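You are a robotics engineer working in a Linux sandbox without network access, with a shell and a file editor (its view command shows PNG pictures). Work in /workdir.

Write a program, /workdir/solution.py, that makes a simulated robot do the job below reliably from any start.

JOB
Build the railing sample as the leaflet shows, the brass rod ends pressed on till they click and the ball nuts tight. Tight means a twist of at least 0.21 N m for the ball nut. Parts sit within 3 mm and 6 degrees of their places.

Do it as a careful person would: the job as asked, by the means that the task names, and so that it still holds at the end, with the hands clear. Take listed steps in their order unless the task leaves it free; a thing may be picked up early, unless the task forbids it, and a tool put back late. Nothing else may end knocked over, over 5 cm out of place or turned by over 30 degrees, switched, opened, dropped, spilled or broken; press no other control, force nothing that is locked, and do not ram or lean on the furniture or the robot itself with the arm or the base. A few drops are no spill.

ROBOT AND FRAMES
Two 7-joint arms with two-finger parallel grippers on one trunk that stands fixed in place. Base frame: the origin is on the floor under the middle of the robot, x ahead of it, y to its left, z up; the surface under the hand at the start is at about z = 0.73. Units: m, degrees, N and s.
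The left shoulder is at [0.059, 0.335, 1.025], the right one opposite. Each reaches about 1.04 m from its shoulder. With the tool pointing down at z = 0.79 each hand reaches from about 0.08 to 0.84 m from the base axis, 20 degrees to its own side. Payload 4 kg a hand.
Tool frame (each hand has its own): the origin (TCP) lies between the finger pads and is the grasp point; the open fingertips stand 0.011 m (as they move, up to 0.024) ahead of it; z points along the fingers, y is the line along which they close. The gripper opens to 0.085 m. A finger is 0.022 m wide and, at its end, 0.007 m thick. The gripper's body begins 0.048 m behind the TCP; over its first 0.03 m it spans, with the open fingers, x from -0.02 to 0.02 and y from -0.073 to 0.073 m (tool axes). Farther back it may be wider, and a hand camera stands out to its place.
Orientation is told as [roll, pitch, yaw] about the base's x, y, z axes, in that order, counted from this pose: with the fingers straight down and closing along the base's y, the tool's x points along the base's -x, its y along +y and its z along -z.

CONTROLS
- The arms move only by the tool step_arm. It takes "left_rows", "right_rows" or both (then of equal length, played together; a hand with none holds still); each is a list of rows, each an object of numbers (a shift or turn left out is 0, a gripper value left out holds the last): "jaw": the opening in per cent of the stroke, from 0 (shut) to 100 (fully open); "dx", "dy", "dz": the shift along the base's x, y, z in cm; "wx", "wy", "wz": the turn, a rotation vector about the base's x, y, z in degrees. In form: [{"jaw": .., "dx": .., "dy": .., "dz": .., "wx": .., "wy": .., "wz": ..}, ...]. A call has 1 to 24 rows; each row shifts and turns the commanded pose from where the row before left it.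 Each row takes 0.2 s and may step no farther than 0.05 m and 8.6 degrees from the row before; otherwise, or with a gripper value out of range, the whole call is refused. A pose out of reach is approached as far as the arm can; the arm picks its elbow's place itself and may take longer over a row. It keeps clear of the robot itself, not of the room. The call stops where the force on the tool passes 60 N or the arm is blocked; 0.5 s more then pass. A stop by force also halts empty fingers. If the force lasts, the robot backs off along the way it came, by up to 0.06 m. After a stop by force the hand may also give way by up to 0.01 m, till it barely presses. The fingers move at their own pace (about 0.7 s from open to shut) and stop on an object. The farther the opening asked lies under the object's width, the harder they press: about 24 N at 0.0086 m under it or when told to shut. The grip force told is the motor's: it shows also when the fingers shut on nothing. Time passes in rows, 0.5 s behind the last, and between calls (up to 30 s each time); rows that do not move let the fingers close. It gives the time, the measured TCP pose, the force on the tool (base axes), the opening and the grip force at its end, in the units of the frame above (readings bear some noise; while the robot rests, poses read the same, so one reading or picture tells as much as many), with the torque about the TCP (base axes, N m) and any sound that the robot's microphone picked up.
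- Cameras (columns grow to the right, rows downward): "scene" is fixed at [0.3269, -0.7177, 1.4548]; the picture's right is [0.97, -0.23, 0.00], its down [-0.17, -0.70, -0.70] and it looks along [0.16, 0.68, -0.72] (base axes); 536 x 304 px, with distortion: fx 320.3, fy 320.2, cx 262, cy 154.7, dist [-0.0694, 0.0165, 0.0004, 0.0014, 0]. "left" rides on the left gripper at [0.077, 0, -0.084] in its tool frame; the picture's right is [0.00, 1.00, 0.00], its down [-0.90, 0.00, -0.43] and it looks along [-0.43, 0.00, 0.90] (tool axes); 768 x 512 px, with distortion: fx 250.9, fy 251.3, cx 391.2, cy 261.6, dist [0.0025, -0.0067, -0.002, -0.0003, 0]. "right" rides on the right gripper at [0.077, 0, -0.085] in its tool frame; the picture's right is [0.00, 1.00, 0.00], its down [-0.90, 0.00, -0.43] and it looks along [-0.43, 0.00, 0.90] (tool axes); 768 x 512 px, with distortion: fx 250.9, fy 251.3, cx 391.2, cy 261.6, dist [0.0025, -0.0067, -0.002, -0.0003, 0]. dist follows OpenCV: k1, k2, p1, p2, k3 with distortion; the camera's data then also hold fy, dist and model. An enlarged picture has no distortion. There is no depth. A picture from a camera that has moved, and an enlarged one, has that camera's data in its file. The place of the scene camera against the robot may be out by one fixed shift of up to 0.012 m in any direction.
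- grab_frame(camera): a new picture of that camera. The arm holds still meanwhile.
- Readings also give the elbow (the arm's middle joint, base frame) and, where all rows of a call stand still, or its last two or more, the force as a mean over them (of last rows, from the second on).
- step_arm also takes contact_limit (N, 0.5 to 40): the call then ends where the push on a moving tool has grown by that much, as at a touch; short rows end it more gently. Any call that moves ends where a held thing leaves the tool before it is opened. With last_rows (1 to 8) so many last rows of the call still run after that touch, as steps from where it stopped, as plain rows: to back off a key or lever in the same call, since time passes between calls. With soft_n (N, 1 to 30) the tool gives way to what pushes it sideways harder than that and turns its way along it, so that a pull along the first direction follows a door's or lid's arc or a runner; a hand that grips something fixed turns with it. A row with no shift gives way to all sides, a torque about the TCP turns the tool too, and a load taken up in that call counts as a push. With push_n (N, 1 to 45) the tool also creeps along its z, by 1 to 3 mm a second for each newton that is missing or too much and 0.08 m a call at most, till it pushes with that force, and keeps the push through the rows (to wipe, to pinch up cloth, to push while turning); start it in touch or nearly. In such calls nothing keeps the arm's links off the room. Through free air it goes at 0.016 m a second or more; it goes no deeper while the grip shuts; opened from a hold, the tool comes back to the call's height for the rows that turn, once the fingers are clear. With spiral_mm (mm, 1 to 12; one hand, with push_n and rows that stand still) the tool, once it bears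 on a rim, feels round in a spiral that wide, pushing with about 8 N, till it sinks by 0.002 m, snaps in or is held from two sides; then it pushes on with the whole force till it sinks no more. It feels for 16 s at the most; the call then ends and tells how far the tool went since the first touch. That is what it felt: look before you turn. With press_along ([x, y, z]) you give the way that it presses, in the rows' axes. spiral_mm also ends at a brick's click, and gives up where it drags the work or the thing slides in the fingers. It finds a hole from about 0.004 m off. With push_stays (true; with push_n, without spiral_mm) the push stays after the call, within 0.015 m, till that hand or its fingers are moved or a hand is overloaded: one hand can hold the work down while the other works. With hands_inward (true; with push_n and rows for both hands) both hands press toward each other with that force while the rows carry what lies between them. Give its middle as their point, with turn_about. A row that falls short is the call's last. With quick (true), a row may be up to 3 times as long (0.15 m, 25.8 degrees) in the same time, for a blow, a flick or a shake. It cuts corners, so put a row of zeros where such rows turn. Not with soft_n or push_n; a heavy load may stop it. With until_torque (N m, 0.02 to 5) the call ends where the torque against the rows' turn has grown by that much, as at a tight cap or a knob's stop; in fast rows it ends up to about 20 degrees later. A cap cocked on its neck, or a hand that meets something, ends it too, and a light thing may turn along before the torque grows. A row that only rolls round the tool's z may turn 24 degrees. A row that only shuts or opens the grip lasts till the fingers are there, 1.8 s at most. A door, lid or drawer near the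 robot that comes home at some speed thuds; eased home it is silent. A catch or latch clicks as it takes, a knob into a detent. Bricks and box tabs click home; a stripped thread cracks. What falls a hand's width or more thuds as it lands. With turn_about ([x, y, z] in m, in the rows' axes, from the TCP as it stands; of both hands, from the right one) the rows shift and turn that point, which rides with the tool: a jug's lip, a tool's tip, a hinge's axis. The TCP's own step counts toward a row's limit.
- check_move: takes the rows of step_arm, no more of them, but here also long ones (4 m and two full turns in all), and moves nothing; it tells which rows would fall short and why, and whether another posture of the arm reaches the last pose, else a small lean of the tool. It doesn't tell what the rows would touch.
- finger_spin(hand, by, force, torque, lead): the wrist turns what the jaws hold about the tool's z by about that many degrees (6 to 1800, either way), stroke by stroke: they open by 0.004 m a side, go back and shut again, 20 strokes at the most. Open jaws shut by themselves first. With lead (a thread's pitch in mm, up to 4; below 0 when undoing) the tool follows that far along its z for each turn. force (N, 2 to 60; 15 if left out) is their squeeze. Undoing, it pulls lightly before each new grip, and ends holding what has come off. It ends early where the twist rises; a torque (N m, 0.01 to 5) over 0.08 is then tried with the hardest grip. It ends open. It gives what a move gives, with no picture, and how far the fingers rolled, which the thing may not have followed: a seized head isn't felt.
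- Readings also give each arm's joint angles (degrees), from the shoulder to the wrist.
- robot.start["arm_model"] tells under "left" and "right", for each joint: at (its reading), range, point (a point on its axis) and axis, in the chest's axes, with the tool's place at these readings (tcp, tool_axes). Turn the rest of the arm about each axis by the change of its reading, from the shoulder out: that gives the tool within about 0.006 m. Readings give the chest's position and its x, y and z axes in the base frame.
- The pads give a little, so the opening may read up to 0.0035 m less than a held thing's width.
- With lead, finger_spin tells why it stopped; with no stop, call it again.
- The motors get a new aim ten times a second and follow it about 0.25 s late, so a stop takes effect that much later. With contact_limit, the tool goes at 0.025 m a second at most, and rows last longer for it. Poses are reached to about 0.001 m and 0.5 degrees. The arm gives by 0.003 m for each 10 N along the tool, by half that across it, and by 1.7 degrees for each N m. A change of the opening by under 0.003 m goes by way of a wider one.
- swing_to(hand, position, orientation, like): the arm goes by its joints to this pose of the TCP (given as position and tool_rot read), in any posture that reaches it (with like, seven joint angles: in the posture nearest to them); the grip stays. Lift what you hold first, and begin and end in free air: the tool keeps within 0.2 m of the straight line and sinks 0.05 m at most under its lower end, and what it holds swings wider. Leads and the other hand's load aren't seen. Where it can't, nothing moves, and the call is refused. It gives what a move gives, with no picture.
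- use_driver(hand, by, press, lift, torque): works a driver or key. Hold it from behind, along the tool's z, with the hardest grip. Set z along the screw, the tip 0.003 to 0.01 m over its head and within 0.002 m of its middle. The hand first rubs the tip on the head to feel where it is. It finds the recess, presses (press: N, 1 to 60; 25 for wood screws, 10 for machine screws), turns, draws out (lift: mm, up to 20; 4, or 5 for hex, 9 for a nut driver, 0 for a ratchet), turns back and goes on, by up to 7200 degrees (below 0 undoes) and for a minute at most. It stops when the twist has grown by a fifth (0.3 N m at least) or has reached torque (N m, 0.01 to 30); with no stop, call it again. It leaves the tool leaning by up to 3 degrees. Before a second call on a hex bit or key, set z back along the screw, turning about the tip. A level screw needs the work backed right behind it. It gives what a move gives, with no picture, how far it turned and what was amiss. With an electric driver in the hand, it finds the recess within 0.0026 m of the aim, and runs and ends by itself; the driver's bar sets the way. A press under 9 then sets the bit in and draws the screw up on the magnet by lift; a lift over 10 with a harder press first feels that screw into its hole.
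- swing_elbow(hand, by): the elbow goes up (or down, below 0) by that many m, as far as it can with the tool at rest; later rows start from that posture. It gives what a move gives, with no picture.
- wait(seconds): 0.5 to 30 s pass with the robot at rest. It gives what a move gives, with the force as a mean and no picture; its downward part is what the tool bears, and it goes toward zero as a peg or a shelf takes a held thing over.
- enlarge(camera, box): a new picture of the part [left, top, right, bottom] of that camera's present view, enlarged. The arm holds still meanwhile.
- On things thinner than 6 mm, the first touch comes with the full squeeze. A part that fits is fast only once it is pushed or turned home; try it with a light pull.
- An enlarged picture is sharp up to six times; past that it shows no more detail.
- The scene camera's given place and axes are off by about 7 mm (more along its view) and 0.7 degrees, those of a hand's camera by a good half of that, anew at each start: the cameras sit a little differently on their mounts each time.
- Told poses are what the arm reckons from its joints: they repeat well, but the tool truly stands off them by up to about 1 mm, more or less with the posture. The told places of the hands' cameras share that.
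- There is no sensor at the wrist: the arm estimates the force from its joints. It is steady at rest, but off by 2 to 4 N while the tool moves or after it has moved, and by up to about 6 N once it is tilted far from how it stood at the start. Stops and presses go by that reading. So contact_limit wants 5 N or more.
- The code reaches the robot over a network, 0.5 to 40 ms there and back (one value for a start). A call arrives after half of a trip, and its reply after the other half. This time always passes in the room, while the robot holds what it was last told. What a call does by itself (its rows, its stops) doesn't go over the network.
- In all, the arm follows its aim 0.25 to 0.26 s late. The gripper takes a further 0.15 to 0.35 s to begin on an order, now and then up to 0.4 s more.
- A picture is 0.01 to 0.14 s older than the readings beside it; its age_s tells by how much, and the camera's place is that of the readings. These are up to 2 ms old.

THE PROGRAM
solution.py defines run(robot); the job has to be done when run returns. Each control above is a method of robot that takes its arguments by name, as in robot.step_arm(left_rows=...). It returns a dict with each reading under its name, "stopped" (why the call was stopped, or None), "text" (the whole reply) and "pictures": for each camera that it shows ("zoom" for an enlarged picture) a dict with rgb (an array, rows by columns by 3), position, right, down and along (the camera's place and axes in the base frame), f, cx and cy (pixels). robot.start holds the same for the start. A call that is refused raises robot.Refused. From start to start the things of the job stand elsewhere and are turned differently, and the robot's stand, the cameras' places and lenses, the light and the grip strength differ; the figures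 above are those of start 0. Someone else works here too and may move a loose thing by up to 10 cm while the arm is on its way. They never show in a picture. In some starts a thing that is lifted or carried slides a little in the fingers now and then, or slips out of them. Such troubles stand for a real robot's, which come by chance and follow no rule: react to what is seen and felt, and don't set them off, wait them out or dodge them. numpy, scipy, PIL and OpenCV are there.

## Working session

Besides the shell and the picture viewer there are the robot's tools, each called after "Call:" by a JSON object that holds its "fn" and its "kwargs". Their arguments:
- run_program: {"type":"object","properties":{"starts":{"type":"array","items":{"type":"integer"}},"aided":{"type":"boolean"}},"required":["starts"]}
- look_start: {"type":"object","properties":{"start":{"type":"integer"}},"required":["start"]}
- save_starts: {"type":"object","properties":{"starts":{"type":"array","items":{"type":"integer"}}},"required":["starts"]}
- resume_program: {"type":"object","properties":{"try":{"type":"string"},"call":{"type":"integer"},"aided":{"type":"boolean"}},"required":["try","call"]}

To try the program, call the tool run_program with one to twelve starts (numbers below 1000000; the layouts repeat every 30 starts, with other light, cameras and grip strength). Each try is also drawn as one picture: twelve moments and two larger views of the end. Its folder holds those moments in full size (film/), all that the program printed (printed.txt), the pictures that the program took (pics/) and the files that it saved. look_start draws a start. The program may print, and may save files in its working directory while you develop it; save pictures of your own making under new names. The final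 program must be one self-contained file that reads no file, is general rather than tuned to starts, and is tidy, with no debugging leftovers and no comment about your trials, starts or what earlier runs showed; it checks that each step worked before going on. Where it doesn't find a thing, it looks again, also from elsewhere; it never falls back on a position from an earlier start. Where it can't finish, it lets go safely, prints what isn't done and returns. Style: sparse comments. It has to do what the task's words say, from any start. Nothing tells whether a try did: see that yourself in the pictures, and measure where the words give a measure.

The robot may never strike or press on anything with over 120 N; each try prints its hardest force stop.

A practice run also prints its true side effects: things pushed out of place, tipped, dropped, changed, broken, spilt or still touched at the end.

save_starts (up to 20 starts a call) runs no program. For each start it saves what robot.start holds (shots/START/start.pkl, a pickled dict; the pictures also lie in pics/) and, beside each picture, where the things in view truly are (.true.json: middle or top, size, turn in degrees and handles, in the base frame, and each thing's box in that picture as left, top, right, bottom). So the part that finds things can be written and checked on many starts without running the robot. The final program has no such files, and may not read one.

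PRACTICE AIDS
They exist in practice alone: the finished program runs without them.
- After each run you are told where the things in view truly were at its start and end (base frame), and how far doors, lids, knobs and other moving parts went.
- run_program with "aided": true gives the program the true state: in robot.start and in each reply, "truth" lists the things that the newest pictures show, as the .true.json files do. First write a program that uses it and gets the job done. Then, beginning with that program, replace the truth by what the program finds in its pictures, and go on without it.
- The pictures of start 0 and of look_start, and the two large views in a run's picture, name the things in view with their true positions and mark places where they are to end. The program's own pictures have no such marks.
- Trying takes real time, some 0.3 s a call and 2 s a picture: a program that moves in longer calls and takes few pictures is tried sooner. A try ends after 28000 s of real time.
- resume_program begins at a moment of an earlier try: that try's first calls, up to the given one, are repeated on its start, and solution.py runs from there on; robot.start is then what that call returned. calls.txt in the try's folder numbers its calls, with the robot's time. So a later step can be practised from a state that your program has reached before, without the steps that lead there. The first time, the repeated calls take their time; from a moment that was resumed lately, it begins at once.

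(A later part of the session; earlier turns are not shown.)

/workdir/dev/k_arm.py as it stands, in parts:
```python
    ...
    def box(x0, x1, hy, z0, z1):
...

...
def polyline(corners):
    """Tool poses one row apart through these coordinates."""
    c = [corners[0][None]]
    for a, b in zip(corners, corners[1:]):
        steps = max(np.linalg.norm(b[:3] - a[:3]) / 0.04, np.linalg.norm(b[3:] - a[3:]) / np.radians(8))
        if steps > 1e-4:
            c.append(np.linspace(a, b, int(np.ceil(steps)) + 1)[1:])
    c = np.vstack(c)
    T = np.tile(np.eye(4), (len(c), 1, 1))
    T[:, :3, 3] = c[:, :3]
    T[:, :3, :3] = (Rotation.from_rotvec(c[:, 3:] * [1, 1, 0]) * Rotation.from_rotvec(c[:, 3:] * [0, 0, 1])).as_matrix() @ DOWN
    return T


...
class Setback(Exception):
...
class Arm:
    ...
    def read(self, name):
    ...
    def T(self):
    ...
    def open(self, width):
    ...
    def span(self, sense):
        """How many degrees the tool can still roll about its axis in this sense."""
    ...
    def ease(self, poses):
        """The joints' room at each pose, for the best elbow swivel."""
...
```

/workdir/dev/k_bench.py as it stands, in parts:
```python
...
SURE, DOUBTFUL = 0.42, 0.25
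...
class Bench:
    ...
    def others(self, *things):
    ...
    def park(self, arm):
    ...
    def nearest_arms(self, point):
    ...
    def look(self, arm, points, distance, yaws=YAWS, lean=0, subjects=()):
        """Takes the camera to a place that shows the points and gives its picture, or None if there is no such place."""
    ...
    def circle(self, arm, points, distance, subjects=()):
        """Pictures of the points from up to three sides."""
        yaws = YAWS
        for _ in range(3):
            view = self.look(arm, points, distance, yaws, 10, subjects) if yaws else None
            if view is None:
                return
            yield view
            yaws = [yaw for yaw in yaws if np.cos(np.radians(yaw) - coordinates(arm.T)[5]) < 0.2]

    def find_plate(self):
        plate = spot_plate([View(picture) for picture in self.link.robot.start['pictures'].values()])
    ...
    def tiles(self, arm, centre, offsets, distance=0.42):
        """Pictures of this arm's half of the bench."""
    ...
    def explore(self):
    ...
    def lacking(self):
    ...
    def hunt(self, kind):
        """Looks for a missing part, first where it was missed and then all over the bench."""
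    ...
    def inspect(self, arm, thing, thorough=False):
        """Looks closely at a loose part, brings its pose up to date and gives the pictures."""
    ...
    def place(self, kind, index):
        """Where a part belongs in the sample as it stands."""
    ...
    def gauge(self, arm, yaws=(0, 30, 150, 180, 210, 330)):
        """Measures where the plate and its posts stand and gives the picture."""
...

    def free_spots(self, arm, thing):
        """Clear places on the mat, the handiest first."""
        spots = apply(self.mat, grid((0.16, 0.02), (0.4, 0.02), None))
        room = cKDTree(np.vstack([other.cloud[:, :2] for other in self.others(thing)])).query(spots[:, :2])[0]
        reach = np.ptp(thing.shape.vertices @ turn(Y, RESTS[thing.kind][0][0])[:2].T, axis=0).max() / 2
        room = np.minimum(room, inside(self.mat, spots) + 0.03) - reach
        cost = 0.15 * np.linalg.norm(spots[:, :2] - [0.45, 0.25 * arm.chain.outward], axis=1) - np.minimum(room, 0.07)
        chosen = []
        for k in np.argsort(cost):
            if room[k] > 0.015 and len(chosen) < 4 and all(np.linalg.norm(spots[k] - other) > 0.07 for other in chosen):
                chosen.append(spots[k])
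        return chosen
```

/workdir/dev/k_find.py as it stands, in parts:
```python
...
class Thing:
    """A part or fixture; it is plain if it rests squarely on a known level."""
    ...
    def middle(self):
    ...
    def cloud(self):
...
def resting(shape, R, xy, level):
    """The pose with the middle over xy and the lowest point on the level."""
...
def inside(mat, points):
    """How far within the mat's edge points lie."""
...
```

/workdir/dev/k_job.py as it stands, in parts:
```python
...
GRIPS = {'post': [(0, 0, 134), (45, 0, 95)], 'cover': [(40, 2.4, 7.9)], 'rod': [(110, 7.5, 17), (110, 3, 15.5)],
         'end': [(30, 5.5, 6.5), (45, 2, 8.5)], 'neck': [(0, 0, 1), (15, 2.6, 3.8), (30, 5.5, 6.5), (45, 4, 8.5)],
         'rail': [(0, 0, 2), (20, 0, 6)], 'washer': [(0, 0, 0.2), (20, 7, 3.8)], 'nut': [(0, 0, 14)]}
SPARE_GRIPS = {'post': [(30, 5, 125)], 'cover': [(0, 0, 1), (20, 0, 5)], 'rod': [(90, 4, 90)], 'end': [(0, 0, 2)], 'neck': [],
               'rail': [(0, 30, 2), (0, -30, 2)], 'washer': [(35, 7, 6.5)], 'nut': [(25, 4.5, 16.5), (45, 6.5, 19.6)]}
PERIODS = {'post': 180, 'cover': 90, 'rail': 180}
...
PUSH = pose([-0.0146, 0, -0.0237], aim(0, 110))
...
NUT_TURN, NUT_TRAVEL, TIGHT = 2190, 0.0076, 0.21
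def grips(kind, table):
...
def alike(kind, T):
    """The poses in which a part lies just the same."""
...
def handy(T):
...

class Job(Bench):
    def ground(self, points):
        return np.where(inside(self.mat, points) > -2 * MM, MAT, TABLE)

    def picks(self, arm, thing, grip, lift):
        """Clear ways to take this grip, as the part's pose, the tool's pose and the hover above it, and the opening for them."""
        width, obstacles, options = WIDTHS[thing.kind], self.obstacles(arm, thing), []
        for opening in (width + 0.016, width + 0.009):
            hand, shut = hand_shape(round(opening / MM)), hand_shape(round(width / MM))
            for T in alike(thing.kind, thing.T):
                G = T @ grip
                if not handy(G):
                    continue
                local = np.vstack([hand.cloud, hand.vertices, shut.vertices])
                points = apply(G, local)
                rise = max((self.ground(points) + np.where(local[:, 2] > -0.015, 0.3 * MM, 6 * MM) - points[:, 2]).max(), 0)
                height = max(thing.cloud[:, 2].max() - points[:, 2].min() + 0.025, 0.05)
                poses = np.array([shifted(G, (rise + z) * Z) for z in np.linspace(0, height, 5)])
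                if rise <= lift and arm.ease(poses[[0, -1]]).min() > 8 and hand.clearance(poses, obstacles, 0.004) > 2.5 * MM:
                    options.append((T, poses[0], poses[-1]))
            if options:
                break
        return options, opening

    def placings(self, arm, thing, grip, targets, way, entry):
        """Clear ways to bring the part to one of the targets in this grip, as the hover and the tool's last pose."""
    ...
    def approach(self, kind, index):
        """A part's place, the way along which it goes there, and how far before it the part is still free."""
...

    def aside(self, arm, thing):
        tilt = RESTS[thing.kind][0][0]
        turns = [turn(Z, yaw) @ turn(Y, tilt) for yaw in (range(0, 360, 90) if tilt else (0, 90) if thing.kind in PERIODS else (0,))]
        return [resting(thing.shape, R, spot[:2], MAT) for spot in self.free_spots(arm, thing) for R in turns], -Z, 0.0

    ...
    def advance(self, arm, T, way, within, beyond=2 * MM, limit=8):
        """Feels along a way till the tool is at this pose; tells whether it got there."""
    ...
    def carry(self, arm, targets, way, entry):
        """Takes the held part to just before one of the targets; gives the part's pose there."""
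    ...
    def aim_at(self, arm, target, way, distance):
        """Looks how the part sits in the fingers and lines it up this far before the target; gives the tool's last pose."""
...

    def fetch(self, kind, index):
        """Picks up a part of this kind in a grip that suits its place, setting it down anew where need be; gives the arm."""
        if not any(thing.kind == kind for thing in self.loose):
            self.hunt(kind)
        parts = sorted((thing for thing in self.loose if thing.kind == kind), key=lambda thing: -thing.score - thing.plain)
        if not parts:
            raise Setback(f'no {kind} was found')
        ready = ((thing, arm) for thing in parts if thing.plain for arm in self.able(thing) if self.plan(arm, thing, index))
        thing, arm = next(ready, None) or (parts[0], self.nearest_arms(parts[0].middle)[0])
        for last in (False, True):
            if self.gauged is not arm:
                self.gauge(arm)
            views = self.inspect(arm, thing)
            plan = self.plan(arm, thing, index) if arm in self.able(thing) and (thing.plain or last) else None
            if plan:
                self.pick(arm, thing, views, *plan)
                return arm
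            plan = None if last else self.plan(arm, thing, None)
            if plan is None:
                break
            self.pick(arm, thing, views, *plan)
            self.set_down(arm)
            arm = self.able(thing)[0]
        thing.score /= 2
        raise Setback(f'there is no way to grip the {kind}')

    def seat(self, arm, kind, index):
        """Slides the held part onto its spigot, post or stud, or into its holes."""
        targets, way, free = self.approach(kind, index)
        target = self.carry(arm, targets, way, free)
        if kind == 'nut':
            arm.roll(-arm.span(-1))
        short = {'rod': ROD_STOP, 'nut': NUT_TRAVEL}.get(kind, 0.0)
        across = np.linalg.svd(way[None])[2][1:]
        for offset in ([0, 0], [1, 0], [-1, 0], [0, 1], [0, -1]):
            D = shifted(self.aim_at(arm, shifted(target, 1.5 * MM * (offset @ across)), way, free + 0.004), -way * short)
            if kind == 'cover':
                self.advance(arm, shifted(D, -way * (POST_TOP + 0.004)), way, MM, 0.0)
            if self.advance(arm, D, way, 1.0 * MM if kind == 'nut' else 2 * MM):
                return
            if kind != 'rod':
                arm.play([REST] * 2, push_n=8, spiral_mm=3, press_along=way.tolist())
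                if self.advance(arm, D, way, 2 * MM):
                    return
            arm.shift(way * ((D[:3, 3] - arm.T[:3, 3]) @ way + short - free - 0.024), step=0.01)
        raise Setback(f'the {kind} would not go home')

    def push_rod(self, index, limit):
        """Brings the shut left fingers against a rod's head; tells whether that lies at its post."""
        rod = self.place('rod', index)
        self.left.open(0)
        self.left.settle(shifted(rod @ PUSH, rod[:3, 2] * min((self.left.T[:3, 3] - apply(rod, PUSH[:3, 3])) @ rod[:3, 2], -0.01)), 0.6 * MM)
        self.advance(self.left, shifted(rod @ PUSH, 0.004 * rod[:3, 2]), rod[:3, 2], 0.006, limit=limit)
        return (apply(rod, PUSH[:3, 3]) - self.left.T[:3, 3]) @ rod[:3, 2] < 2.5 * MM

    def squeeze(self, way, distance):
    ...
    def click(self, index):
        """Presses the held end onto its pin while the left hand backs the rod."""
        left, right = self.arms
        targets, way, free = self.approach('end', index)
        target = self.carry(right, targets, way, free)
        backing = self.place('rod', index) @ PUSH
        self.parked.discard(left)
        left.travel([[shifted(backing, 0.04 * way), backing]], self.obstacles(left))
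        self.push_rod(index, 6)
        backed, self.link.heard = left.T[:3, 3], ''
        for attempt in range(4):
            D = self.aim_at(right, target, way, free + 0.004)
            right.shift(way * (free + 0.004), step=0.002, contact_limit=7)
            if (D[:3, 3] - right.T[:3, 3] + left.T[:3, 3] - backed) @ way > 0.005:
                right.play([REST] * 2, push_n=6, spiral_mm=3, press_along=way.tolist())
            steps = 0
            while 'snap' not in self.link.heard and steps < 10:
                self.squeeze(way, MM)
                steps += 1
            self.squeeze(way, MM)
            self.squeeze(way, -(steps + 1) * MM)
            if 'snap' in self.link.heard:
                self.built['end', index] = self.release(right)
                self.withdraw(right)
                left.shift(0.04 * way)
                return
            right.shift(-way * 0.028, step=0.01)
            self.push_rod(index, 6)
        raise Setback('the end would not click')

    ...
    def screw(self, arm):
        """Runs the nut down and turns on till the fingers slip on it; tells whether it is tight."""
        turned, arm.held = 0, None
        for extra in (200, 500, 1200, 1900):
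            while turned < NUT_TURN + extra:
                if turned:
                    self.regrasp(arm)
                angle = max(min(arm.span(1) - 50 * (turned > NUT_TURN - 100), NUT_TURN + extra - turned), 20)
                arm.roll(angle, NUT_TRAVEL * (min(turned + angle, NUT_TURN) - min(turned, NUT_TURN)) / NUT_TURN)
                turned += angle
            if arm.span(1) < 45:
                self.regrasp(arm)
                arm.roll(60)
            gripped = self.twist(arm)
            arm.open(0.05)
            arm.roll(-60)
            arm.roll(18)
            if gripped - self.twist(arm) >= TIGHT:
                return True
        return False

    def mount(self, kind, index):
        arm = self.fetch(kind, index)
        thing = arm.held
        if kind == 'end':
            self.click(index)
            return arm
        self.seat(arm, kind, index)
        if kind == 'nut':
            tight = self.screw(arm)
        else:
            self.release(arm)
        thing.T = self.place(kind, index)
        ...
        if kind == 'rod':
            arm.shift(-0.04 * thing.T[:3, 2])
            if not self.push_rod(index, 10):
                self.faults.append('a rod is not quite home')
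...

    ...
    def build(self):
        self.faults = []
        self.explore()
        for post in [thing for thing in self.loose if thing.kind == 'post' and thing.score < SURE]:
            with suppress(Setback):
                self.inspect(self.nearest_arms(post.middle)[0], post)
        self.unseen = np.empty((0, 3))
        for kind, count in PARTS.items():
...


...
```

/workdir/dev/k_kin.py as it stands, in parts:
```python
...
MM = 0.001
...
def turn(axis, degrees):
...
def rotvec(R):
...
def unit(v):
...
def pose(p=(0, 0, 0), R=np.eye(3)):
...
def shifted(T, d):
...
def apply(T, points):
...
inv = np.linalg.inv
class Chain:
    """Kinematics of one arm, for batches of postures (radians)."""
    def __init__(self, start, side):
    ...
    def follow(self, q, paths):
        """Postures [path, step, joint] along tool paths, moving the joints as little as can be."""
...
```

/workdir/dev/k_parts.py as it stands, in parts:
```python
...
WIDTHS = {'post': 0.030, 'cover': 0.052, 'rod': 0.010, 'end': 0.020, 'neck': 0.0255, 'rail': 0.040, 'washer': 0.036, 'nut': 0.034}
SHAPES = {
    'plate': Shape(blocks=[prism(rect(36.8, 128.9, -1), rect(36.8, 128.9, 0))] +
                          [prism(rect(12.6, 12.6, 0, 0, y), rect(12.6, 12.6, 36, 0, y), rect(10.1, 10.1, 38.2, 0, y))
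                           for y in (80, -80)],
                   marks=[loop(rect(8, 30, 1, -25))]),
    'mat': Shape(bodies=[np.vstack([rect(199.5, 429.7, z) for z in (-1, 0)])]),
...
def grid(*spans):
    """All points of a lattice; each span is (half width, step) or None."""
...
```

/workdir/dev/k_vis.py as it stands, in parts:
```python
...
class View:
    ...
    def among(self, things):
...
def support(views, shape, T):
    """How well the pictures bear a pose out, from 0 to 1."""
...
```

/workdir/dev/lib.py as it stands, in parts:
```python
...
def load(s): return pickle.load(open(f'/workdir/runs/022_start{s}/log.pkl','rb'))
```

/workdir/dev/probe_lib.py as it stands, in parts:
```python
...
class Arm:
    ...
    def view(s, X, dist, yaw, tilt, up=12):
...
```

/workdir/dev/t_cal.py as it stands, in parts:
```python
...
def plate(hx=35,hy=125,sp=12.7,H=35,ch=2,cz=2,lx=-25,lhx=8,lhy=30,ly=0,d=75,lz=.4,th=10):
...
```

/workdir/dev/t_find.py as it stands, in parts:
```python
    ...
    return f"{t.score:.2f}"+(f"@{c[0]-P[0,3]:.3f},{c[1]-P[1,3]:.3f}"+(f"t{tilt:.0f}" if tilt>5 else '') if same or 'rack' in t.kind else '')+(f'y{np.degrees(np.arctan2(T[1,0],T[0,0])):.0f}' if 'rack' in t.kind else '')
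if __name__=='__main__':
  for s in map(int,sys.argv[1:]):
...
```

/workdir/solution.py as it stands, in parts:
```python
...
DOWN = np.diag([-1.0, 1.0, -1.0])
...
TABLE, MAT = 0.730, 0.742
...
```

```bash
cd /workdir/dev && python - <<'E'
s=open('k_job.py').read()
s=s.replace("""        width, obstacles, options = WIDTHS[thing.kind], self.obstacles(arm, thing), []
""","""        racks = [other for other in self.fixtures if other.kind == 'rack' and thing.kind == 'rod']
        width, obstacles, options = WIDTHS[thing.kind], self.obstacles(arm, thing, *racks), []
""")
s=s.replace("""        self.advance(self.left, shifted(rod @ PUSH, 0.004 * rod[:3, 2]), rod[:3, 2], 0.006, limit=limit)
        return (apply(rod, PUSH[:3, 3]) - self.left.T[:3, 3]) @ rod[:3, 2] < 2.5 * MM
""","""        return self.advance(self.left, rod @ PUSH, rod[:3, 2], 2 * MM, 3 * MM)
""").replace("def push_rod(self, index, limit):","def push_rod(self, index):").replace("push_rod(index, 6)","push_rod(index)").replace("push_rod(index, 10)","push_rod(index)")
s=s.replace("""                angle = max(min(arm.span(1) - 50 * (turned > NUT_TURN - 100), NUT_TURN + extra - turned), 20)
""","""                angle = max(min(arm.span(1), NUT_TURN + extra - turned), 20)
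""")
s=s.replace("""        for post in [thing for thing in self.loose if thing.kind == 'post' and thing.score < SURE]:
            with suppress(Setback):
                self.inspect(self.nearest_arms(post.middle)[0], post)
""","""        for _ in range(3):
            for post in [thing for thing in self.loose if thing.kind == 'post' and thing.score < SURE]:
                with suppress(Setback):
                    self.inspect(self.nearest_arms(post.middle)[0], post)
            if 'post' not in self.lacking():
                break
            self.hunt('post')
""")
s=s.replace("        self.faults = []\n        self.explore()","        self.explore()")
s=s.replace("class Job(Bench):\n","class Job(Bench):\n    def __init__(self, robot):\n        super().__init__(robot)\n        self.faults = []\n\n")
open('k_job.py','w').write(s)
E
cat > tail.py <<'E'


# ---- development tail ----
import pickle as _pk, time as _tm, traceback as _tb, builtins as _bi
_LOG, _PH, _ST = [], [], {}
_f = open('log.txt', 'w')
_NAME = {'post': 'square post', 'rail': 'handrail', 'rod': 'cross rod', 'cover': 'square cover', 'washer': 'stepped washer', 'nut': 'ball nut', 'neck': 'brass neck', 'end': 'brass rod end'}
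np.set_printoptions(precision=1, suppress=True, linewidth=200)
def _say(*a):
    J = _ST.get('job')
    _bi.print(f"{J.link.reading['t']:6.0f} c{_ST.get('calls', 0)} p{len(_PH)}" if J else '', *a, file=_f, flush=True)
def print(*a):
    _bi.print(*a); _say('PRINT', *a)
def _err(kind, T):
    same = [u for u in _ST.get('truth', []) if u['name'] == _NAME.get(kind)]
    if not same: return ''
    c = apply(T, SHAPES[kind].middle); u = min(same, key=lambda u: np.linalg.norm(c - u['centre']))
    return f"err {(c - u['centre']) / MM} tilt {np.degrees(np.arccos(np.clip(T[2, 2], -1, 1))):.0f}/{u['tilt']}"
def _snap(J): return [(t.kind, t.T.copy()) for t in J.things]
def _wrap(owner, name, after):
    old = getattr(owner, name) if not isinstance(owner, dict) else owner[name]
    def new(*a, **k):
        pre = after(None, *a, **k) if after.__code__.co_varnames[0] == 'both' else None
        r = old(*a, **k)
        after((pre, r) if after.__code__.co_varnames[0] == 'both' else r, *a, **k)
        return r
    owner.__setitem__(name, new) if isinstance(owner, dict) else setattr(owner, name, new)
def _call(r, link, control, **k):
    _ST['calls'] = _ST.get('calls', 0) + 1
    if r.get('truth'): _ST['truth'] = r['truth']
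    extra = [l[:170] for l in r['text'].split('\n') if l.startswith(('heard', 'stopped')) and 'changed by as much' not in l or 'first touch' in l]
    if extra: _say('  reply', extra)
_wrap(Link, 'call', _call)
def _photo(v, arm, points):
    v.n = len(_PH); _PH.append(dict(side=arm.side, T=arm.T, op=float(arm.read('opening')), mount=arm.mount, told=v.told, f=v.f, centre=v.centre, truth=_ST.get('truth'), things=_snap(_ST['job']), call=_ST['calls']))
_wrap(Arm, 'photo', _photo)
def _weigh(r, views, kind, T, slant=0, close=False):
    if close and not _ST.get('study'):
        _say('  weigh', kind, [v.n for v in views], f'{r.score:.2f} moved', (r.middle - apply(T, r.shape.middle)) / MM, _err(kind, r.T))
        _LOG.append(('weigh', [v.n for v in views], kind, T, slant, r.T, r.score))
_wrap(globals(), 'weigh', _weigh)
def _study(both, views, thing, mat):
    _ST['study'] = both is None
    if both:
        r = both[1]; _say('  study', thing.kind, [v.n for v in views], f'{r.score:.2f}', r.plain, _err(r.kind, r.T)); _LOG.append(('study', [v.n for v in views], thing.kind, thing.T, mat, r.T, r.score))
_wrap(globals(), 'study', _study)
def _regrip(r, view, tool, thing):
    d = r @ inv(thing.grip); c = thing.shape.middle
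    _say('  regrip', thing.kind, view.n, 'shift', (apply(r, c) - apply(thing.grip, c)) / MM, 'turn', np.degrees(rotvec(d[:3, :3])), f'sup {support([view], thing.shape, tool @ thing.grip):.2f}>{support([view], thing.shape, tool @ r):.2f}', _err(thing.kind, tool @ r))
    _LOG.append(('regrip', [view.n], thing.kind, thing.grip, tool, r))
_wrap(globals(), 'regrip', _regrip)
def _gauge(both, J, arm, *a):
    if both is None: return J.plate.T.copy()
    old, v = both
    _say('  gauge', arm.side, v.n, 'moved', (J.plate.T - old)[:2, 3] / MM, f'yaw {np.degrees(J.plate.T[1, 0]):.2f} sup {support([v.among(J.others(J.plate))], J.plate.shape, J.plate.T):.2f}',
         *[f"top {(apply(t.T, [0, 0, .15]) - apply(J.place(*k), [0, 0, .15]))[:2] / MM}" for k, t in J.built.items() if k[0] == 'post'])
    _LOG.append(('gauge', [v.n], old, J.plate.T))
_wrap(Bench, 'gauge', _gauge)
_wrap(Bench, 'shown', lambda r, J, view, thing: _say('  shown', thing.kind, view.n, f'{r:.2f}', _err(thing.kind, thing.T)))
_wrap(Job, 'advance', lambda r, J, arm, T, way, *a, **k: _say('  advance', r, f'gap {(T[:3, 3] - arm.T[:3, 3]) @ way / MM:.1f} off', (arm.T - T)[:3, 3] / MM, 'F', arm.read('wrist_force'), 'stop' * bool(J.link.reading['stopped'])))
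_wrap(Job, 'twist', lambda r, J, arm: _say(f'  twist {r:.2f}'))
_wrap(Job, 'squeeze', lambda r, J, way, d: _say(f'  squeeze {d / MM:.0f} gap {(J.left.T - J.right.T)[1, 3] / MM:.1f}', J.left.read('wrist_force')[1], J.right.read('wrist_force')[1]))
_wrap(Job, 'plan', lambda r, J, arm, thing, index: _say('  plan', arm.side, thing.kind, index, thing.middle / MM, r and (round(float(np.degrees(np.arccos(-r[0][2, 2])))), len(r[1]), round(r[2] / MM))))
_wrap(Bench, 'hunt', lambda r, J, kind: _say('  hunt', kind, [(t.kind, round(t.score, 2), _err(t.kind, t.T)) for t in J.loose if t.kind == kind]))
_wrap(Bench, 'tune', lambda r, J, arm, plate: _say('  tune', arm.side, arm.mount[:3, 3] / MM, r[0] is not None and r[0][:3, 3] / MM, bool(r[1])))
_wrap(Bench, 'explore', lambda r, J: _say('  found', ' '.join(f'{t.kind}{t.score:.2f}' + '~' * (not t.plain) for t in J.loose), 'lacking', J.lacking()))
_wrap(Arm, 'unwind', lambda r, arm, *a: _say('  UNWIND', arm.side))
def _install(both, J, kind, index):
    if both is None:
        _say('INSTALL', kind, index, f'cpu {_tm.process_time():.0f}')
        if (kind, index) == _UNTIL: raise KeyboardInterrupt
    else: _pk.dump(dict(log=_LOG, photos=_PH, mat=J.mat), open('log.pkl', 'wb'))
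_wrap(Job, 'install', _install)
_wrap(Job, '__init__', lambda r, J, robot: _ST.update(job=J))
_run = run
def run(robot):
    try: _run(robot)
    except KeyboardInterrupt: pass
    except Exception: _say(_tb.format_exc()); _bi.print(_tb.format_exc()[-600:])
    _say(f'END cpu {_tm.process_time():.0f}'); _pk.dump(dict(log=_LOG, photos=_PH, mat=_ST['job'].mat), open('log.pkl', 'wb'))
E
cat > mk.sh <<'E'
cd /workdir/dev
cat k_kin.py k_vis.py k_parts.py k_find.py k_arm.py k_bench.py k_job.py > clean.py
if [ "$1" = clean ]; then cp clean.py ../solution.py; else (cat clean.py; echo "_UNTIL = $1"; cat tail.py) > ../solution.py; fi
python -m pyflakes clean.py 2>/dev/null || python -c "compile(open('clean.py').read(),'x','exec')"; wc -l clean.py
E
sh mk.sh None; cat ../runs/022_start3/pics/005_zoom.json; python - <<'E'
import pickle
d=pickle.load(open('/workdir/shots/0/start.pkl','rb')); print(d.keys()); print(d['text'][:300])
E
```

```text
1583 clean.py
{"position": [0.3977, 0.0571, 1.1242], "right": [-0.0008, 1.0, 0.0013], "down": [0.902, 0.0002, 0.4316], "along": [0.4316, 0.0015, -0.902], "f": 852.4, "cx": 384.4, "cy": 433.3, "age_s": 0.026}dict_keys(['stopped', 'text', 't', 'left_position', 'left_tool_rot', 'left_wrist_force', 'left_wrist_torque', 'left_opening', 'left_grasp_force', 'left_joint angles', 'left_elbow', 'right_position', 'right_tool_rot', 'right_wrist_force', 'right_wrist_torque', 'right_opening', 'right_grasp_force', 'right_joint angles', 'right_elbow', 'chest position', 'chest axes', 'pictures', 'arm_model'])
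t: 0.0
left_position: [0.4317, 0.1586, 1.0592]
left_tool_rot: [0.0, 0.0, 0.0]
left_wrist_force: [0.0, 0.0, 0.0]
left_wrist_torque: [0.0, 0.0, 0.0]
left_opening: 0.0851
left_grasp_force: 0.0
left_joint angles: [-6.6, 18.9, -43.3, 86.7, 13.1, 79.6, 142.4]
left_elbow: [0.1908, 0.3518, 1.4241]
right_pos
```

```bash
cd /workdir/dev && cat > mock.py <<'E'
"""Kinematic mock: tests planning on random layouts, with perfect vision."""
import sys, pickle, time, traceback
exec(open('/workdir/dev/clean.py').read())
np.set_printoptions(precision=3, suppress=True, linewidth=200)
START = pickle.load(open('/workdir/shots/0/start.pkl', 'rb'))
class Fake:
    class Refused(Exception): pass
    def __init__(s):
        s.start = START; s.chain = {h: Chain(START, h) for h in ('left', 'right')}
        s.q = {h: np.radians(START[h + '_joint angles']) for h in s.chain}; s.op = {h: .085 for h in s.chain}; s.t = 0; s.width = {h: 0 for h in s.chain}
        s.T = {h: pose(START[h + '_position'], Rotation.from_euler('xyz', START[h + '_tool_rot'], degrees=True).as_matrix() @ DOWN) for h in s.chain}; s.calls = s.pics = 0; s.tq = 0
    def reply(s, stopped=None):
        r = dict(stopped=stopped, text='heard: snap', t=s.t); s.calls += 1
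        for h in s.chain:
            r.update({h + '_position': s.T[h][:3, 3].copy(), h + '_tool_rot': Rotation.from_matrix(s.T[h][:3, :3] @ DOWN).as_euler('xyz', degrees=True), h + '_opening': s.op[h], h + '_joint angles': np.degrees(s.q[h]), h + '_wrist_torque': [0, 0, .4 * (s.op[h] < .04)]})
        return r
    def step_arm(s, left_rows=(), right_rows=(), **k):
        for h, rows in (('left', left_rows), ('right', right_rows)):
            assert len(rows) <= 24
            for r in rows:
                d = np.array([r.get(a, 0) for a in ('dx', 'dy', 'dz')]) / 100; w = np.array([r.get(a, 0) for a in ('wx', 'wy', 'wz')], float)
                assert np.linalg.norm(d) <= .05 and (np.linalg.norm(w) <= 8.6 or np.linalg.norm(w) < 24 and np.linalg.norm(np.cross(unit(w), s.T[h][:3, 2])) < .03), r
                if 'jaw' in r: s.op[h] = r['jaw'] * .00085 or s.width[h]; s.t += .4
                if not d.any() and not w.any(): continue
                T = pose(s.T[h][:3, 3] + d, Rotation.from_rotvec(w, degrees=True).as_matrix() @ s.T[h][:3, :3])
                q = s.chain[h].follow(s.q[h][None], T[None, None])[0, 0]
                if np.minimum(q - s.chain[h].low, s.chain[h].high - q).min() < 0: print('   LIMIT', h, np.degrees(q).round()); return s.reply('blocked')
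                s.q[h], s.T[h] = q, T
        s.t += .2 * max(len(left_rows), len(right_rows)) + .5
        return s.reply()
    def wait(s, seconds): s.t += seconds; return s.reply()
    def swing_to(s, hand, position, orientation, like):
        s.q[hand] = np.radians(like); s.T[hand] = pose(position, Rotation.from_euler('xyz', orientation, degrees=True).as_matrix() @ DOWN); s.t += 4; print('   swing', hand); return s.reply()
    def enlarge(s, camera, box):
        s.pics += 1; return dict(text='', pictures={'zoom': START['pictures'][camera]})
def weigh(views, kind, T, slant=0, close=False): return Thing(kind, T, .7)
def study(views, thing, mat): return Thing(thing.kind, thing.T, .7)
def regrip(view, tool, thing): return thing.grip
def locate(view, frame, T, reach): return T
def fit(views, shape, T, *a): return T
def support(*a): return .7
def layout(seed):
    g = np.random.default_rng(seed)
    P = pose([g.choice([.428, .478, .528, .578]), g.choice([-.09, -.04, .01, .06, .11]), PLATE]); mat = shifted(P, [-.015, 0, MAT - PLATE])
    fix = [Thing('plate', P), Thing('leaflet', shifted(mat, [.27 + g.uniform(-.04, .04), g.uniform(-.05, .05), -.01]) @ pose(R=turn(Z, g.uniform(-12, 12)))), Thing('rack', shifted(P, [-.061, .288, -.012]))]
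    fix += [Thing('block', shifted(P, [.11, y, -.012])) for y in (-.21, -.28)]
    loose = [Thing('rod', fix[2].T @ s) for s in SLOTS] + [Thing('washer', shifted(P, [-.045, y, -.004])) for y in (-.2, -.27)]
    for kind, n, xs, ys in (('rail', 1, (-.19, .12), (-.05, .2)), ('post', 2, (-.2, .2), (-.42, .03)), ('cover', 2, (-.17, .2), (0, .4)), ('nut', 2, (-.2, .21), (-.42, .03)), ('neck', 2, (-.2, .18), (-.42, .06)), ('end', 3, (-.2, .18), (-.42, .06))):
        while n:
            xy = P[:2, 3] + [g.uniform(*xs), g.uniform(*ys)]; tilt = 0
            if kind in ('post', 'nut', 'end', 'neck') and g.random() < .06: tilt = RESTS[kind][1][0]; xy = P[:2, 3] + ([g.uniform(-.15, .2), -g.uniform(.45, .58)] if g.random() < .6 else [g.uniform(.2, .3), -g.uniform(.25, .45)])
            yaw = g.uniform(0, 360) if kind != 'rail' else 90 + g.uniform(-20, 20)
            t = Thing(kind, resting(SHAPES[kind], turn(Z, yaw) @ turn(Y, tilt), xy, MAT)); e = inside(mat, t.cloud)
            if e.max() < 0: t.T = shifted(t.T, [0, 0, TABLE - MAT])
            elif inside(mat, t.middle) < .005: continue
            if cKDTree(np.vstack([o.cloud[:, :2] for o in fix + loose])).query(t.cloud[:, :2])[0].min() > .02: loose.append(t); n -= 1
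    return P, mat, fix, loose
def trial(seed):
    P, mat, fix, loose = layout(seed); robot = Fake(); t0 = time.process_time(); notes = []
    class J(Job):
        def explore(self):
            for arm in self.arms:
                self.use(arm); side = arm.chain.outward
                v = [self.look(arm, Thing('plate', P).box(.02), .38 if y % 180 == 0 else .34, [y]) for y in np.arange(0, 360, 90) * side]
                t = self.tiles(arm, P[:3, 3], (0.0, 0.17, 0.33, 0.5) if side > 0 else (0.05, 0.22, 0.39, 0.56))
                if not all(v) or len(t) < 4: notes.append(f'views {arm.side} {[bool(x) for x in v]} {len(t)}')
            self.plate, self.mat, self.fixtures, self.loose = fix[0], mat, fix, loose
        def pick(self, arm, thing, *a):
            robot.width[arm.side] = WIDTHS[thing.kind]; super().pick(arm, thing, *a)
        def push_rod(self, i):
            robot.width['left'] = 0; return super().push_rod(i)
        def set_down(self, arm):
            notes.append(f'restage {arm.held.kind} {(arm.held.middle - P[:3, 3]).round(2)} t{arm.held.T[2, 2]:.1f}'); super().set_down(arm)
        def hunt(self, kind): pass
    globals()['Job0'], globals()['Job'] = Job, J
    try: run(robot)
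    except Exception: traceback.print_exc()
    globals()['Job'] = Job0
    print(seed, P[:2, 3], f't {robot.t:.0f} calls {robot.calls} pics {robot.pics} cpu {time.process_time() - t0:.0f}', notes, flush=True)
if __name__ == '__main__':
    for s in sys.argv[1:]: trial(int(s))
E
export OMP_NUM_THREADS=1 OPENBLAS_NUM_THREADS=1; timeout 550 python mock.py 0 2>&1 | tail -30
```

```text
Traceback (most recent call last):
  File "/workdir/dev/mock.py", line 76, in trial
    try: run(robot)
         ~~~^^^^^^^
  File "<string>", line 1574, in run
  File "<string>", line 1568, in build
  File "<string>", line 1550, in install
  File "<string>", line 1498, in mount
  File "<string>", line 1432, in click
  File "<string>", line 1340, in carry
  File "<string>", line 899, in travel
  File "<string>", line 796, in play
  File "<string>", line 765, in call
  File "/workdir/dev/mock.py", line 22, in step_arm
    assert np.linalg.norm(d) <= .05 and (np.linalg.norm(w) <= 8.6 or np.linalg.norm(w) < 24 and np.linalg.norm(np.cross(unit(w), s.T[h][:3, 2])) < .03), r
           ^^^^^^^^^^^^^^^^^^^^^^^^^^^^^^^^^^^^^^^^^^^^^^^^^^^^^^^^^^^^^^^^^^^^^^^^^^^^^^^^^^^^^^^^^^^^^^^^^^^^^^^^^^^^^^^^^^^^^^^^^^^^^^^^^^^^^^^^^^^^
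AssertionError: {'dx': -0.97601, 'dy': -0.61838, 'dz': 0.0, 'wx': 5.25441, 'wy': 3.7334, 'wz': -5.74559}
0 [0.578 0.06 ] t 383 calls 167 pics 53 cpu 11 []
```

```bash
cd /workdir/dev && sed -i 's|np.linalg.norm(b\[3:\] - a\[3:\]) / np.radians(8))|np.linalg.norm(b[3:] - a[3:]) / np.radians(7.1))|' k_arm.py && sh mk.sh None && export OMP_NUM_THREADS=1 OPENBLAS_NUM_THREADS=1; (timeout 550 python mock.py 0 1 2 3 4 5 6 7 > /tmp/a.txt 2>&1 & timeout 550 python mock.py 8 9 10 11 12 13 14 15 > /tmp/b.txt 2>&1; wait); cat /tmp/a.txt /tmp/b.txt | cut -c1-250 | uniq -c | head -70
```

```text
1583 clean.py
      1    swing right
      8 end 3: there is no way to grip the end
      1 end 3 could not be fitted
      1 not done: end 3, neck 1, neck 2, rail 1, washer 1, washer 2, nut 1, nut 2
      1 0 [0.578 0.06 ] t 505 calls 222 pics 70 cpu 19 []
      1 the sample is built
      1 1 [0.478 0.01 ] t 767 calls 375 pics 87 cpu 30 []
      1    swing left
      2 nut 2: the right arm finds no way
      1    swing right
      1 the sample is built
      1 2 [ 0.578 -0.04 ] t 849 calls 398 pics 89 cpu 31 []
      2    swing right
      1 the sample is built
      1 3 [ 0.578 -0.09 ] t 859 calls 403 pics 90 cpu 30 ['restage nut [-0.12 -0.48 -0.01] t0.2']
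      1 rail 1: the right arm finds no way
      1    LIMIT right [  38.   69.  -52.   -4.   37.  101. -132.]
      1    swing right
      2 nut 1: there is no way to grip the nut
      1 the sample is built
      1 4 [0.528 0.11 ] t 892 calls 429 pics 100 cpu 41 ['restage nut [-0.17 -0.07  0.01] t1.0', 'restage nut [ 0.01 -0.39  0.01] t1.0']
      1 nut 1: there is no way to grip the nut
      8 nut 2: there is no way to grip the nut
      1 nut 2 could not be fitted
      1 not done: nut 2
      1 5 [0.528 0.11 ] t 784 calls 371 pics 101 cpu 33 []
      1    swing right
      1    LIMIT right [ 59.  74. -70. -43.  76. 119.  80.]
      1    swing right
      8 nut 2: there is no way to grip the nut
      1 nut 2 could not be fitted
      1 not done: nut 2
      1 6 [0.478 0.01 ] t 866 calls 464 pics 122 cpu 55 ['restage nut [-0.16 -0.3   0.01] t1.0', 'restage nut [-0.16 -0.26  0.01] t1.0', 'restage nut [-0.16 -0.26  0.01] t1.0', 'restage nut [-0.16 -0.26  0.01] t1.0', 'restage nut [-0.16 -0.26  0.01] t1.0', '
      1    swing left
      1    LIMIT right [-249. -100. -169. -223. -110.  167.  -28.]
      1    swing right
      8 nut 1: there is no way to grip the nut
      1 nut 1 could not be fitted
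      1 not done: nut 1, nut 2
      1 7 [0.578 0.06 ] t 738 calls 335 pics 99 cpu 31 ['restage nut [ 0.05 -0.2   0.01] t1.0']
      1    swing left
      1 the sample is built
      1 8 [ 0.528 -0.04 ] t 774 calls 376 pics 87 cpu 30 []
      1    swing left
      1    swing right
      8 nut 1: there is no way to grip the nut
      1 nut 1 could not be fitted
      1 not done: nut 1, nut 2
      1 9 [0.478 0.11 ] t 842 calls 422 pics 118 cpu 55 ['restage nut [ 0.12 -0.52 -0.01] t0.2', 'restage nut [ 0.01 -0.17  0.01] t1.0', 'restage nut [ 0.08 -0.38  0.01] t1.0', 'restage nut [-0.02 -0.36  0.01] t1.0', 'restage nut [ 0.08 -0.38  0.01] t1.0', '
      8 end 3: there is no way to grip the end
      1 end 3 could not be fitted
      1 not done: end 3, neck 1, neck 2, rail 1, washer 1, washer 2, nut 1, nut 2
      1 10 [0.578 0.11 ] t 492 calls 219 pics 70 cpu 17 []
      8 rod 3: there is no way to grip the rod
      1 rod 3 could not be fitted
      1 not done: rod 3, end 1, end 2, end 3, neck 1, neck 2, rail 1, washer 1, washer 2, nut 1, nut 2
      1 11 [ 0.428 -0.09 ] t 358 calls 161 pics 57 cpu 12 []
      8 neck 2: there is no way to grip the neck
      1 neck 2 could not be fitted
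      1 not done: neck 2, rail 1, washer 1, washer 2, nut 1, nut 2
      1 12 [ 0.528 -0.04 ] t 545 calls 252 pics 78 cpu 21 []
      2    swing left
      1    swing right
      1 the sample is built
      1 13 [0.578 0.11 ] t 860 calls 396 pics 89 cpu 32 []
      1    swing right
      1 the sample is built
      1 14 [0.428 0.11 ] t 825 calls 409 pics 92 cpu 35 ['restage nut [-0.12 -0.55 -0.01] t0.2']
      8 post 2: there is no way to grip the post
      1 post 2 could not be fitted
```

```bash
cd /workdir/dev && cat > t_place.py <<'E'
exec(open('/workdir/dev/mock.py').read().split("if __name__")[0])
robot=Fake(); J=Job(robot); J.unseen=np.empty((0,3))
J.mat=pose([.5,0,MAT])
for A in J.arms: J.park(A)
for kind,idx,arms in (('post',0,'lr'),('post',1,'lr'),('cover',0,'lr'),('cover',1,'lr'),('rod',0,'l'),('rod',2,'l'),('end',0,'r'),('end',2,'r'),('neck',0,'lr'),('neck',1,'lr'),('rail',0,'lr'),('nut',0,'lr'),('nut',1,'lr')):
  for a in arms:
    arm=J.arms[a=='r']; out=[]
    for px in (.428,.578):
        for py in (-.09,.01,.11):
            P=pose([px,py,PLATE]); J.plate=Thing('plate',P); J.built={}
            J.built={('post',k):Thing('post',J.place('post',k)) for k in (0,1)}
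            tg,way,free=J.approach(kind,idx); g=next(grips(kind,GRIPS))
            e=[arm.ease([T@g,shifted(T@g,-way*(free+.025))]).min() for T in alike(kind,tg[0]) if handy(T@g)]
            out.append(f'{max(e):4.0f}({sum(x>8 for x in e):2d})')
    print(f'{kind:6s}{idx} {a}',' '.join(out))
E
python t_place.py
```

```text
post  0 l   46( 2)   46( 2)   37( 2)   31( 2)   39( 2)   43( 2)
post  0 r   47( 2)   40( 2)   28( 2)   33( 2)   13( 2)  -90( 0)
post  1 l   31( 2)   42( 2)   48( 2)  -90( 0)   20( 2)   35( 2)
post  1 r   39( 2)   48( 2)   45( 2)   42( 2)   38( 2)   29( 2)
cover 0 l   25( 2)   21( 3)   24( 2)   42( 2)   33( 2)   39( 3)
cover 0 r   22( 2)   40( 2)   49( 2)   39( 2)   53( 2)   45( 2)
cover 1 l   51( 2)   36( 2)   19( 2)   51( 2)   51( 2)   36( 2)
cover 1 r   23( 2)   20( 2)   29( 2)   37( 3)   32( 2)   45( 2)
rod   0 l   17( 1)   22( 1)   24( 1)   39( 1)   37( 1)   45( 1)
rod   2 l   27( 1)   29( 1)   29( 1)   44( 1)   45( 1)   47( 1)
end   0 r   27( 1)   16( 1)    5( 0)   42( 1)   40( 1)   33( 1)
end   2 r   28( 1)   23( 1)   18( 1)   48( 1)   42( 1)   40( 1)
neck  0 l   41(12)   46(12)   39(12)   26(12)   34(12)   38(12)
neck  0 r   42(12)   35(12)   22(11)   28(12)    1( 0)  -90( 0)
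neck  1 l   25(12)   37(12)   43(12)  -90( 0)   12(12)   30(12)
neck  1 r   40(12)   45(12)   40(12)   37(12)   33(12)   24(12)
rail  0 l   35( 2)   42( 2)   46( 2)    1( 0)   28( 2)   35( 2)
rail  0 r   46( 2)   41( 2)   33( 2)   34( 2)   26( 2)  -90( 0)
nut   0 l   39(12)   44(12)   45(12)   24(12)   32(12)   36(12)
nut   0 r   40(12)   33(12)   19(11)   26(12)  -90( 0)  -90( 0)
nut   1 l   23(11)   35(12)   41(12)  -90( 0)    8(12)   28(12)
nut   1 r   46(12)   43(12)   38(12)   35(12)   30(12)   21(12)
```

```bash
cd /workdir/dev && python - <<'E'
s=open('k_bench.py').read()
a=s.index("    def free_spots(")
s=s[:a]+'''    def free_spots(self, arms, thing):
        """Clear places on the mat that these arms reach with ease, the best first."""
        spots = apply(self.mat, grid((0.17, 0.02), (0.41, 0.02), None))
        points = np.vstack([other.cloud for other in self.others(thing)])
        low, tall = (cKDTree(cloud[:, :2]).query(spots[:, :2])[0] for cloud in (points, points[points[:, 2] > 0.82]))
        reach = np.ptp(thing.shape.vertices @ turn(Y, RESTS[thing.kind][0][0])[:2].T, axis=0).max() / 2
        room = np.minimum.reduce([low, tall - 0.05, inside(self.mat, spots) + 0.02]) - reach
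        ease = np.min([arm.ease([pose(spot + 0.15 * Z, DOWN) for spot in spots]) for arm in arms], axis=0)
        chosen = []
        for k in np.argsort(-np.minimum(room, 0.06) - ease * MM):
            if room[k] > 0.012 and ease[k] > 10 and len(chosen) < 4 and all(np.linalg.norm(spots[k] - other) > 0.06 for other in chosen):
                chosen.append(spots[k])
        return chosen
'''
open('k_bench.py','w').write(s)
s=open('k_job.py').read()
a=s.index("    def aside("); b=s.index("    def pick(self")
s=s[:a]+'''    def aside(self, thing, *arms):
        """The like for setting a part down where these arms can reach it."""
        tilt = RESTS[thing.kind][0][0]
        turns = [turn(Z, yaw) @ turn(Y, tilt) for yaw in range(0, 360 if tilt else PERIODS.get(thing.kind, 1), 45)]
        return [resting(thing.shape, R, spot[:2], MAT) for spot in self.free_spots(arms, thing) for R in turns], -Z, 0.0

    def plan(self, arm, thing, course, spare=False):
        """A grip in which the arm can both pick the part up and take it on its course."""
        for grip in [*grips(thing.kind, SPARE_GRIPS)] * spare + [*grips(thing.kind, GRIPS)]:
            options, opening = self.picks(arm, thing, grip, 6 * MM if spare else 2 * MM)
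            if options and self.placings(arm, thing, grip, *course):
                return grip, options, opening
        return None

'''+s[b:]
s=s.replace("""    def set_down(self, arm):
        D = self.aim_at(arm, self.carry(arm, *self.aside(arm, arm.held)), -Z, 0.012)
""","""    def set_down(self, arm, course):
        D = self.aim_at(arm, self.carry(arm, *course), -Z, 0.012)
""").replace("                self.set_down(arm)\n            else","                self.set_down(arm, self.aside(arm.held, arm))\n            else")
a=s.index("    def fetch("); b=s.index("    def seat(self")
s=s[:a]+'''    def restage(self, thing, taker):
        """Stands a part that rests oddly or is hard to get at on a clear spot."""
        for arm in self.nearest_arms(thing.middle):
            if self.plan(arm, thing, self.aside(thing, arm, taker), spare=True):
                views = self.inspect(arm, thing)
                course = self.aside(thing, arm, taker)
                if plan := self.plan(arm, thing, course, spare=True):
                    self.pick(arm, thing, views, *plan)
                    return self.set_down(arm, course)
        thing.score /= 2
        raise Setback(f'there is no way to grip the {thing.kind}')

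    def fetch(self, kind, index):
        """Picks up a part of this kind in a grip that suits its place; gives the arm."""
        if not any(thing.kind == kind for thing in self.loose):
            self.hunt(kind)
        parts = sorted((thing for thing in self.loose if thing.kind == kind), key=lambda thing: -thing.score - thing.plain)
        if not parts:
            raise Setback(f'no {kind} was found')
        thing, course = parts[0], self.approach(kind, index)
        if not thing.plain:
            self.inspect(self.nearest_arms(thing.middle)[0], thing)
        able = [arm for arm in {'rod': [self.left], 'end': [self.right]}.get(kind) or self.nearest_arms(thing.middle)
                if any(self.placings(arm, thing, grip, *course) for grip in grips(kind, GRIPS))]
        if not able:
            raise Setback(f'the place of the {kind} is out of reach')
        ready = next(((part, arm) for part in parts for arm in able if part.plain and self.plan(arm, part, course)), None)
        if ready is None:
            self.restage(thing, able[0])
        thing, arm = ready or (thing, able[0])
        if self.gauged is not arm:
            self.gauge(arm)
        views = self.inspect(arm, thing)
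        plan = self.plan(arm, thing, self.approach(kind, index)) if thing.plain or not ready else None
        if plan is None:
            raise Setback(f'the {kind} cannot be gripped as it lies')
        self.pick(arm, thing, views, *plan)
        return arm

'''+s[b:]
open('k_job.py','w').write(s)
s=open('mock.py').read()
s=s.replace("def set_down(self, arm):","def set_down(self, arm, course):").replace("super().set_down(arm)","super().set_down(arm, course)")
s=s.replace("        def hunt(self, kind): pass","""        def hunt(self, kind): pass
        def restage(self, thing, taker):
            try: super().restage(thing, taker)
            except Setback:
                print('   stuck', thing.kind, (thing.middle - P[:3, 3]).round(3), f't{thing.T[2, 2]:.1f}', [(o.kind, round(cKDTree(o.cloud[:, :2]).query(thing.middle[:2])[0] / MM)) for o in self.others(thing) if cKDTree(o.cloud[:, :2]).query(thing.middle[:2])[0] < .09], [len(self.aside(thing, a, taker)[0]) for a in self.arms]); raise""")
open('mock.py','w').write(s)
s=open('tail.py').read()
s=s.replace("lambda r, J, arm, thing, index: _say('  plan', arm.side, thing.kind, index,","lambda r, J, arm, thing, course, spare=False: _say('  plan', arm.side, thing.kind, 'spare' * spare,")
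open('tail.py','w').write(s)
E
cat > pm.sh <<'E'
export OMP_NUM_THREADS=1 OPENBLAS_NUM_THREADS=1
cd /workdir/dev; echo $@ | tr ' ' '\n' | timeout 570 xargs -P2 -I{} sh -c 'python mock.py {} > /tmp/m{}.txt 2>&1'
for s in $@; do grep -v "sample is built" /tmp/m$s.txt | awk '!seen[$0]++' | cut -c1-260; done
E
sh mk.sh None; sh pm.sh 0 2 4 5 6 7 9 10 11 12 15 16 17 18 19 20
```

```text
1592 clean.py
   swing right
cover 2: the cover cannot be gripped as it lies
   stuck end [ 0.242 -0.416 -0.014] t0.0 [] [4, 4]
end 3: there is no way to grip the end
   LIMIT right [ 39.  50. -63.   9.  65. 119. 135.]
end 3 could not be fitted
not done: end 3, neck 1, neck 2, rail 1, washer 1, washer 2, nut 1, nut 2
0 [0.578 0.06 ] t 493 calls 228 pics 59 cpu 17 ['restage cover [ 0.17  0.39 -0.01] t1.0']
   swing left
nut 2: the right arm finds no way
   swing right
2 [ 0.578 -0.04 ] t 849 calls 398 pics 89 cpu 33 []
rail 1: the right arm finds no way
   LIMIT right [  38.   69.  -52.   -4.   37.  101. -132.]
   swing right
4 [0.528 0.11 ] t 876 calls 420 pics 96 cpu 40 ['restage nut [-0.17 -0.07  0.01] t1.0', 'restage nut [ 0.01 -0.39  0.01] t1.0']
nut 1: the place of the nut is out of reach
   LIMIT right [ 48.  50. -48.   6.  54. 120. 131.]
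nut 1 could not be fitted
not done: nut 1, nut 2
5 [0.528 0.11 ] t 594 calls 293 pics 79 cpu 26 []
   swing right
   LIMIT right [ 59.  74. -70. -43.  76. 119.  80.]
6 [0.478 0.01 ] t 789 calls 389 pics 90 cpu 35 ['restage nut [-0.16 -0.3   0.01] t1.0']
   swing left
   LIMIT right [-249. -100. -169. -223. -110.  167.  -28.]
   swing right
   stuck rail [ 0.119  0.148 -0.002] t1.0 [('plate', 84)] [0, 0]
rail 1: there is no way to grip the rail
   LIMIT right [ 43.  51. -56.   1.  64. 121. 140.]
rail 1 could not be fitted
not done: rail 1, washer 1, washer 2, nut 1, nut 2
7 [0.578 0.06 ] t 568 calls 263 pics 67 cpu 24 []
   swing left
   swing right
9 [0.478 0.11 ] t 872 calls 414 pics 94 cpu 37 ['restage nut [ 0.12 -0.52 -0.01] t0.2', 'restage nut [ 0.01 -0.17  0.01] t1.0']
   stuck end [ 0.225 -0.335 -0.014] t0.0 [] [4, 4]
end 3: there is no way to grip the end
   LIMIT right [ 52.  54. -69. -17.  82. 121. 179.]
end 3 could not be fitted
not done: end 3, neck 1, neck 2, rail 1, washer 1, washer 2, nut 1, nut 2
10 [0.578 0.11 ] t 439 calls 205 pics 55 cpu 15 []
   stuck rod [-0.121  0.291  0.005] t0.0 [('rack', 57)] [0, 0]
rod 3: there is no way to grip the rod
   LIMIT left [ 39.  51.  -0.   5. -11. 127. -76.]
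rod 3 could not be fitted
not done: rod 3, end 1, end 2, end 3, neck 1, neck 2, rail 1, washer 1, washer 2, nut 1, nut 2
11 [ 0.428 -0.09 ] t 311 calls 146 pics 42 cpu 10 []
   stuck neck [ 0.209 -0.289 -0.011] t0.0 [('leaflet', 73), ('block', 87)] [4, 4]
neck 2: there is no way to grip the neck
   LIMIT right [  7.  36. -85.  38.  52. 118. 155.]
neck 2 could not be fitted
not done: neck 2, rail 1, washer 1, washer 2, nut 1, nut 2
12 [ 0.528 -0.04 ] t 494 calls 237 pics 63 cpu 20 []
   stuck post [ 0.242 -0.445 -0.009] t0.0 [] [16, 16]
post 2: there is no way to grip the post
   LIMIT right [ 37.  50. -65.  14.  65. 117. 132.]
post 2 could not be fitted
not done: post 2, cover 1, cover 2, rod 1, rod 2, rod 3, end 1, end 2, end 3, neck 1, neck 2, rail 1, washer 1, washer 2, nut 1, nut 2
15 [0.578 0.06 ] t 123 calls 61 pics 21 cpu 4 []
   LIMIT right [  39.   77.  -19.  -16.    3.  107. -125.]
   swing right
16 [0.528 0.01 ] t 817 calls 389 pics 87 cpu 31 []
   stuck post [-0.092 -0.51  -0.009] t0.0 [] [16, 16]
post 2: there is no way to grip the post
   LIMIT right [ 48.  50. -43.   6.  49. 119. 131.]
post 2 could not be fitted
not done: post 2, cover 1, cover 2, rod 1, rod 2, rod 3, end 1, end 2, end 3, neck 1, neck 2, rail 1, washer 1, washer 2, nut 1, nut 2
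17 [0.528 0.11 ] t 122 calls 61 pics 21 cpu 4 []
   stuck end [-0.122 -0.503 -0.014] t0.0 [] [4, 4]
end 3: there is no way to grip the end
   LIMIT right [ 18.  42. -79.  30.  63. 119. 129.]
end 3 could not be fitted
not done: end 3, neck 1, neck 2, rail 1, washer 1, washer 2, nut 1, nut 2
18 [ 0.578 -0.04 ] t 451 calls 208 pics 55 cpu 14 []
   LIMIT right [ 79.  96. -50. -81.  58.  93. 202.]
   swing right
   LIMIT right [ 47.  78. -50. -33.  59. 122.  66.]
   stuck nut [ 0.126 -0.563 -0.008] t0.2 [] [4, 4]
nut 2: there is no way to grip the nut
   LIMIT right [ 34.  44. -56.  27.  52. 118.  96.]
nut 2 could not be fitted
not done: nut 2
19 [0.528 0.01 ] t 744 calls 371 pics 86 cpu 37 ['restage nut [ 0.2   0.03 -0.  ] t1.0']
   swing left
   swing right
   LIMIT right [  39.   81.  -50.  -37.   39.  117. -110.]
20 [ 0.578 -0.04 ] t 856 calls 404 pics 90 cpu 40 ['restage nut [ 0.2  -0.15 -0.  ] t1.0']
```

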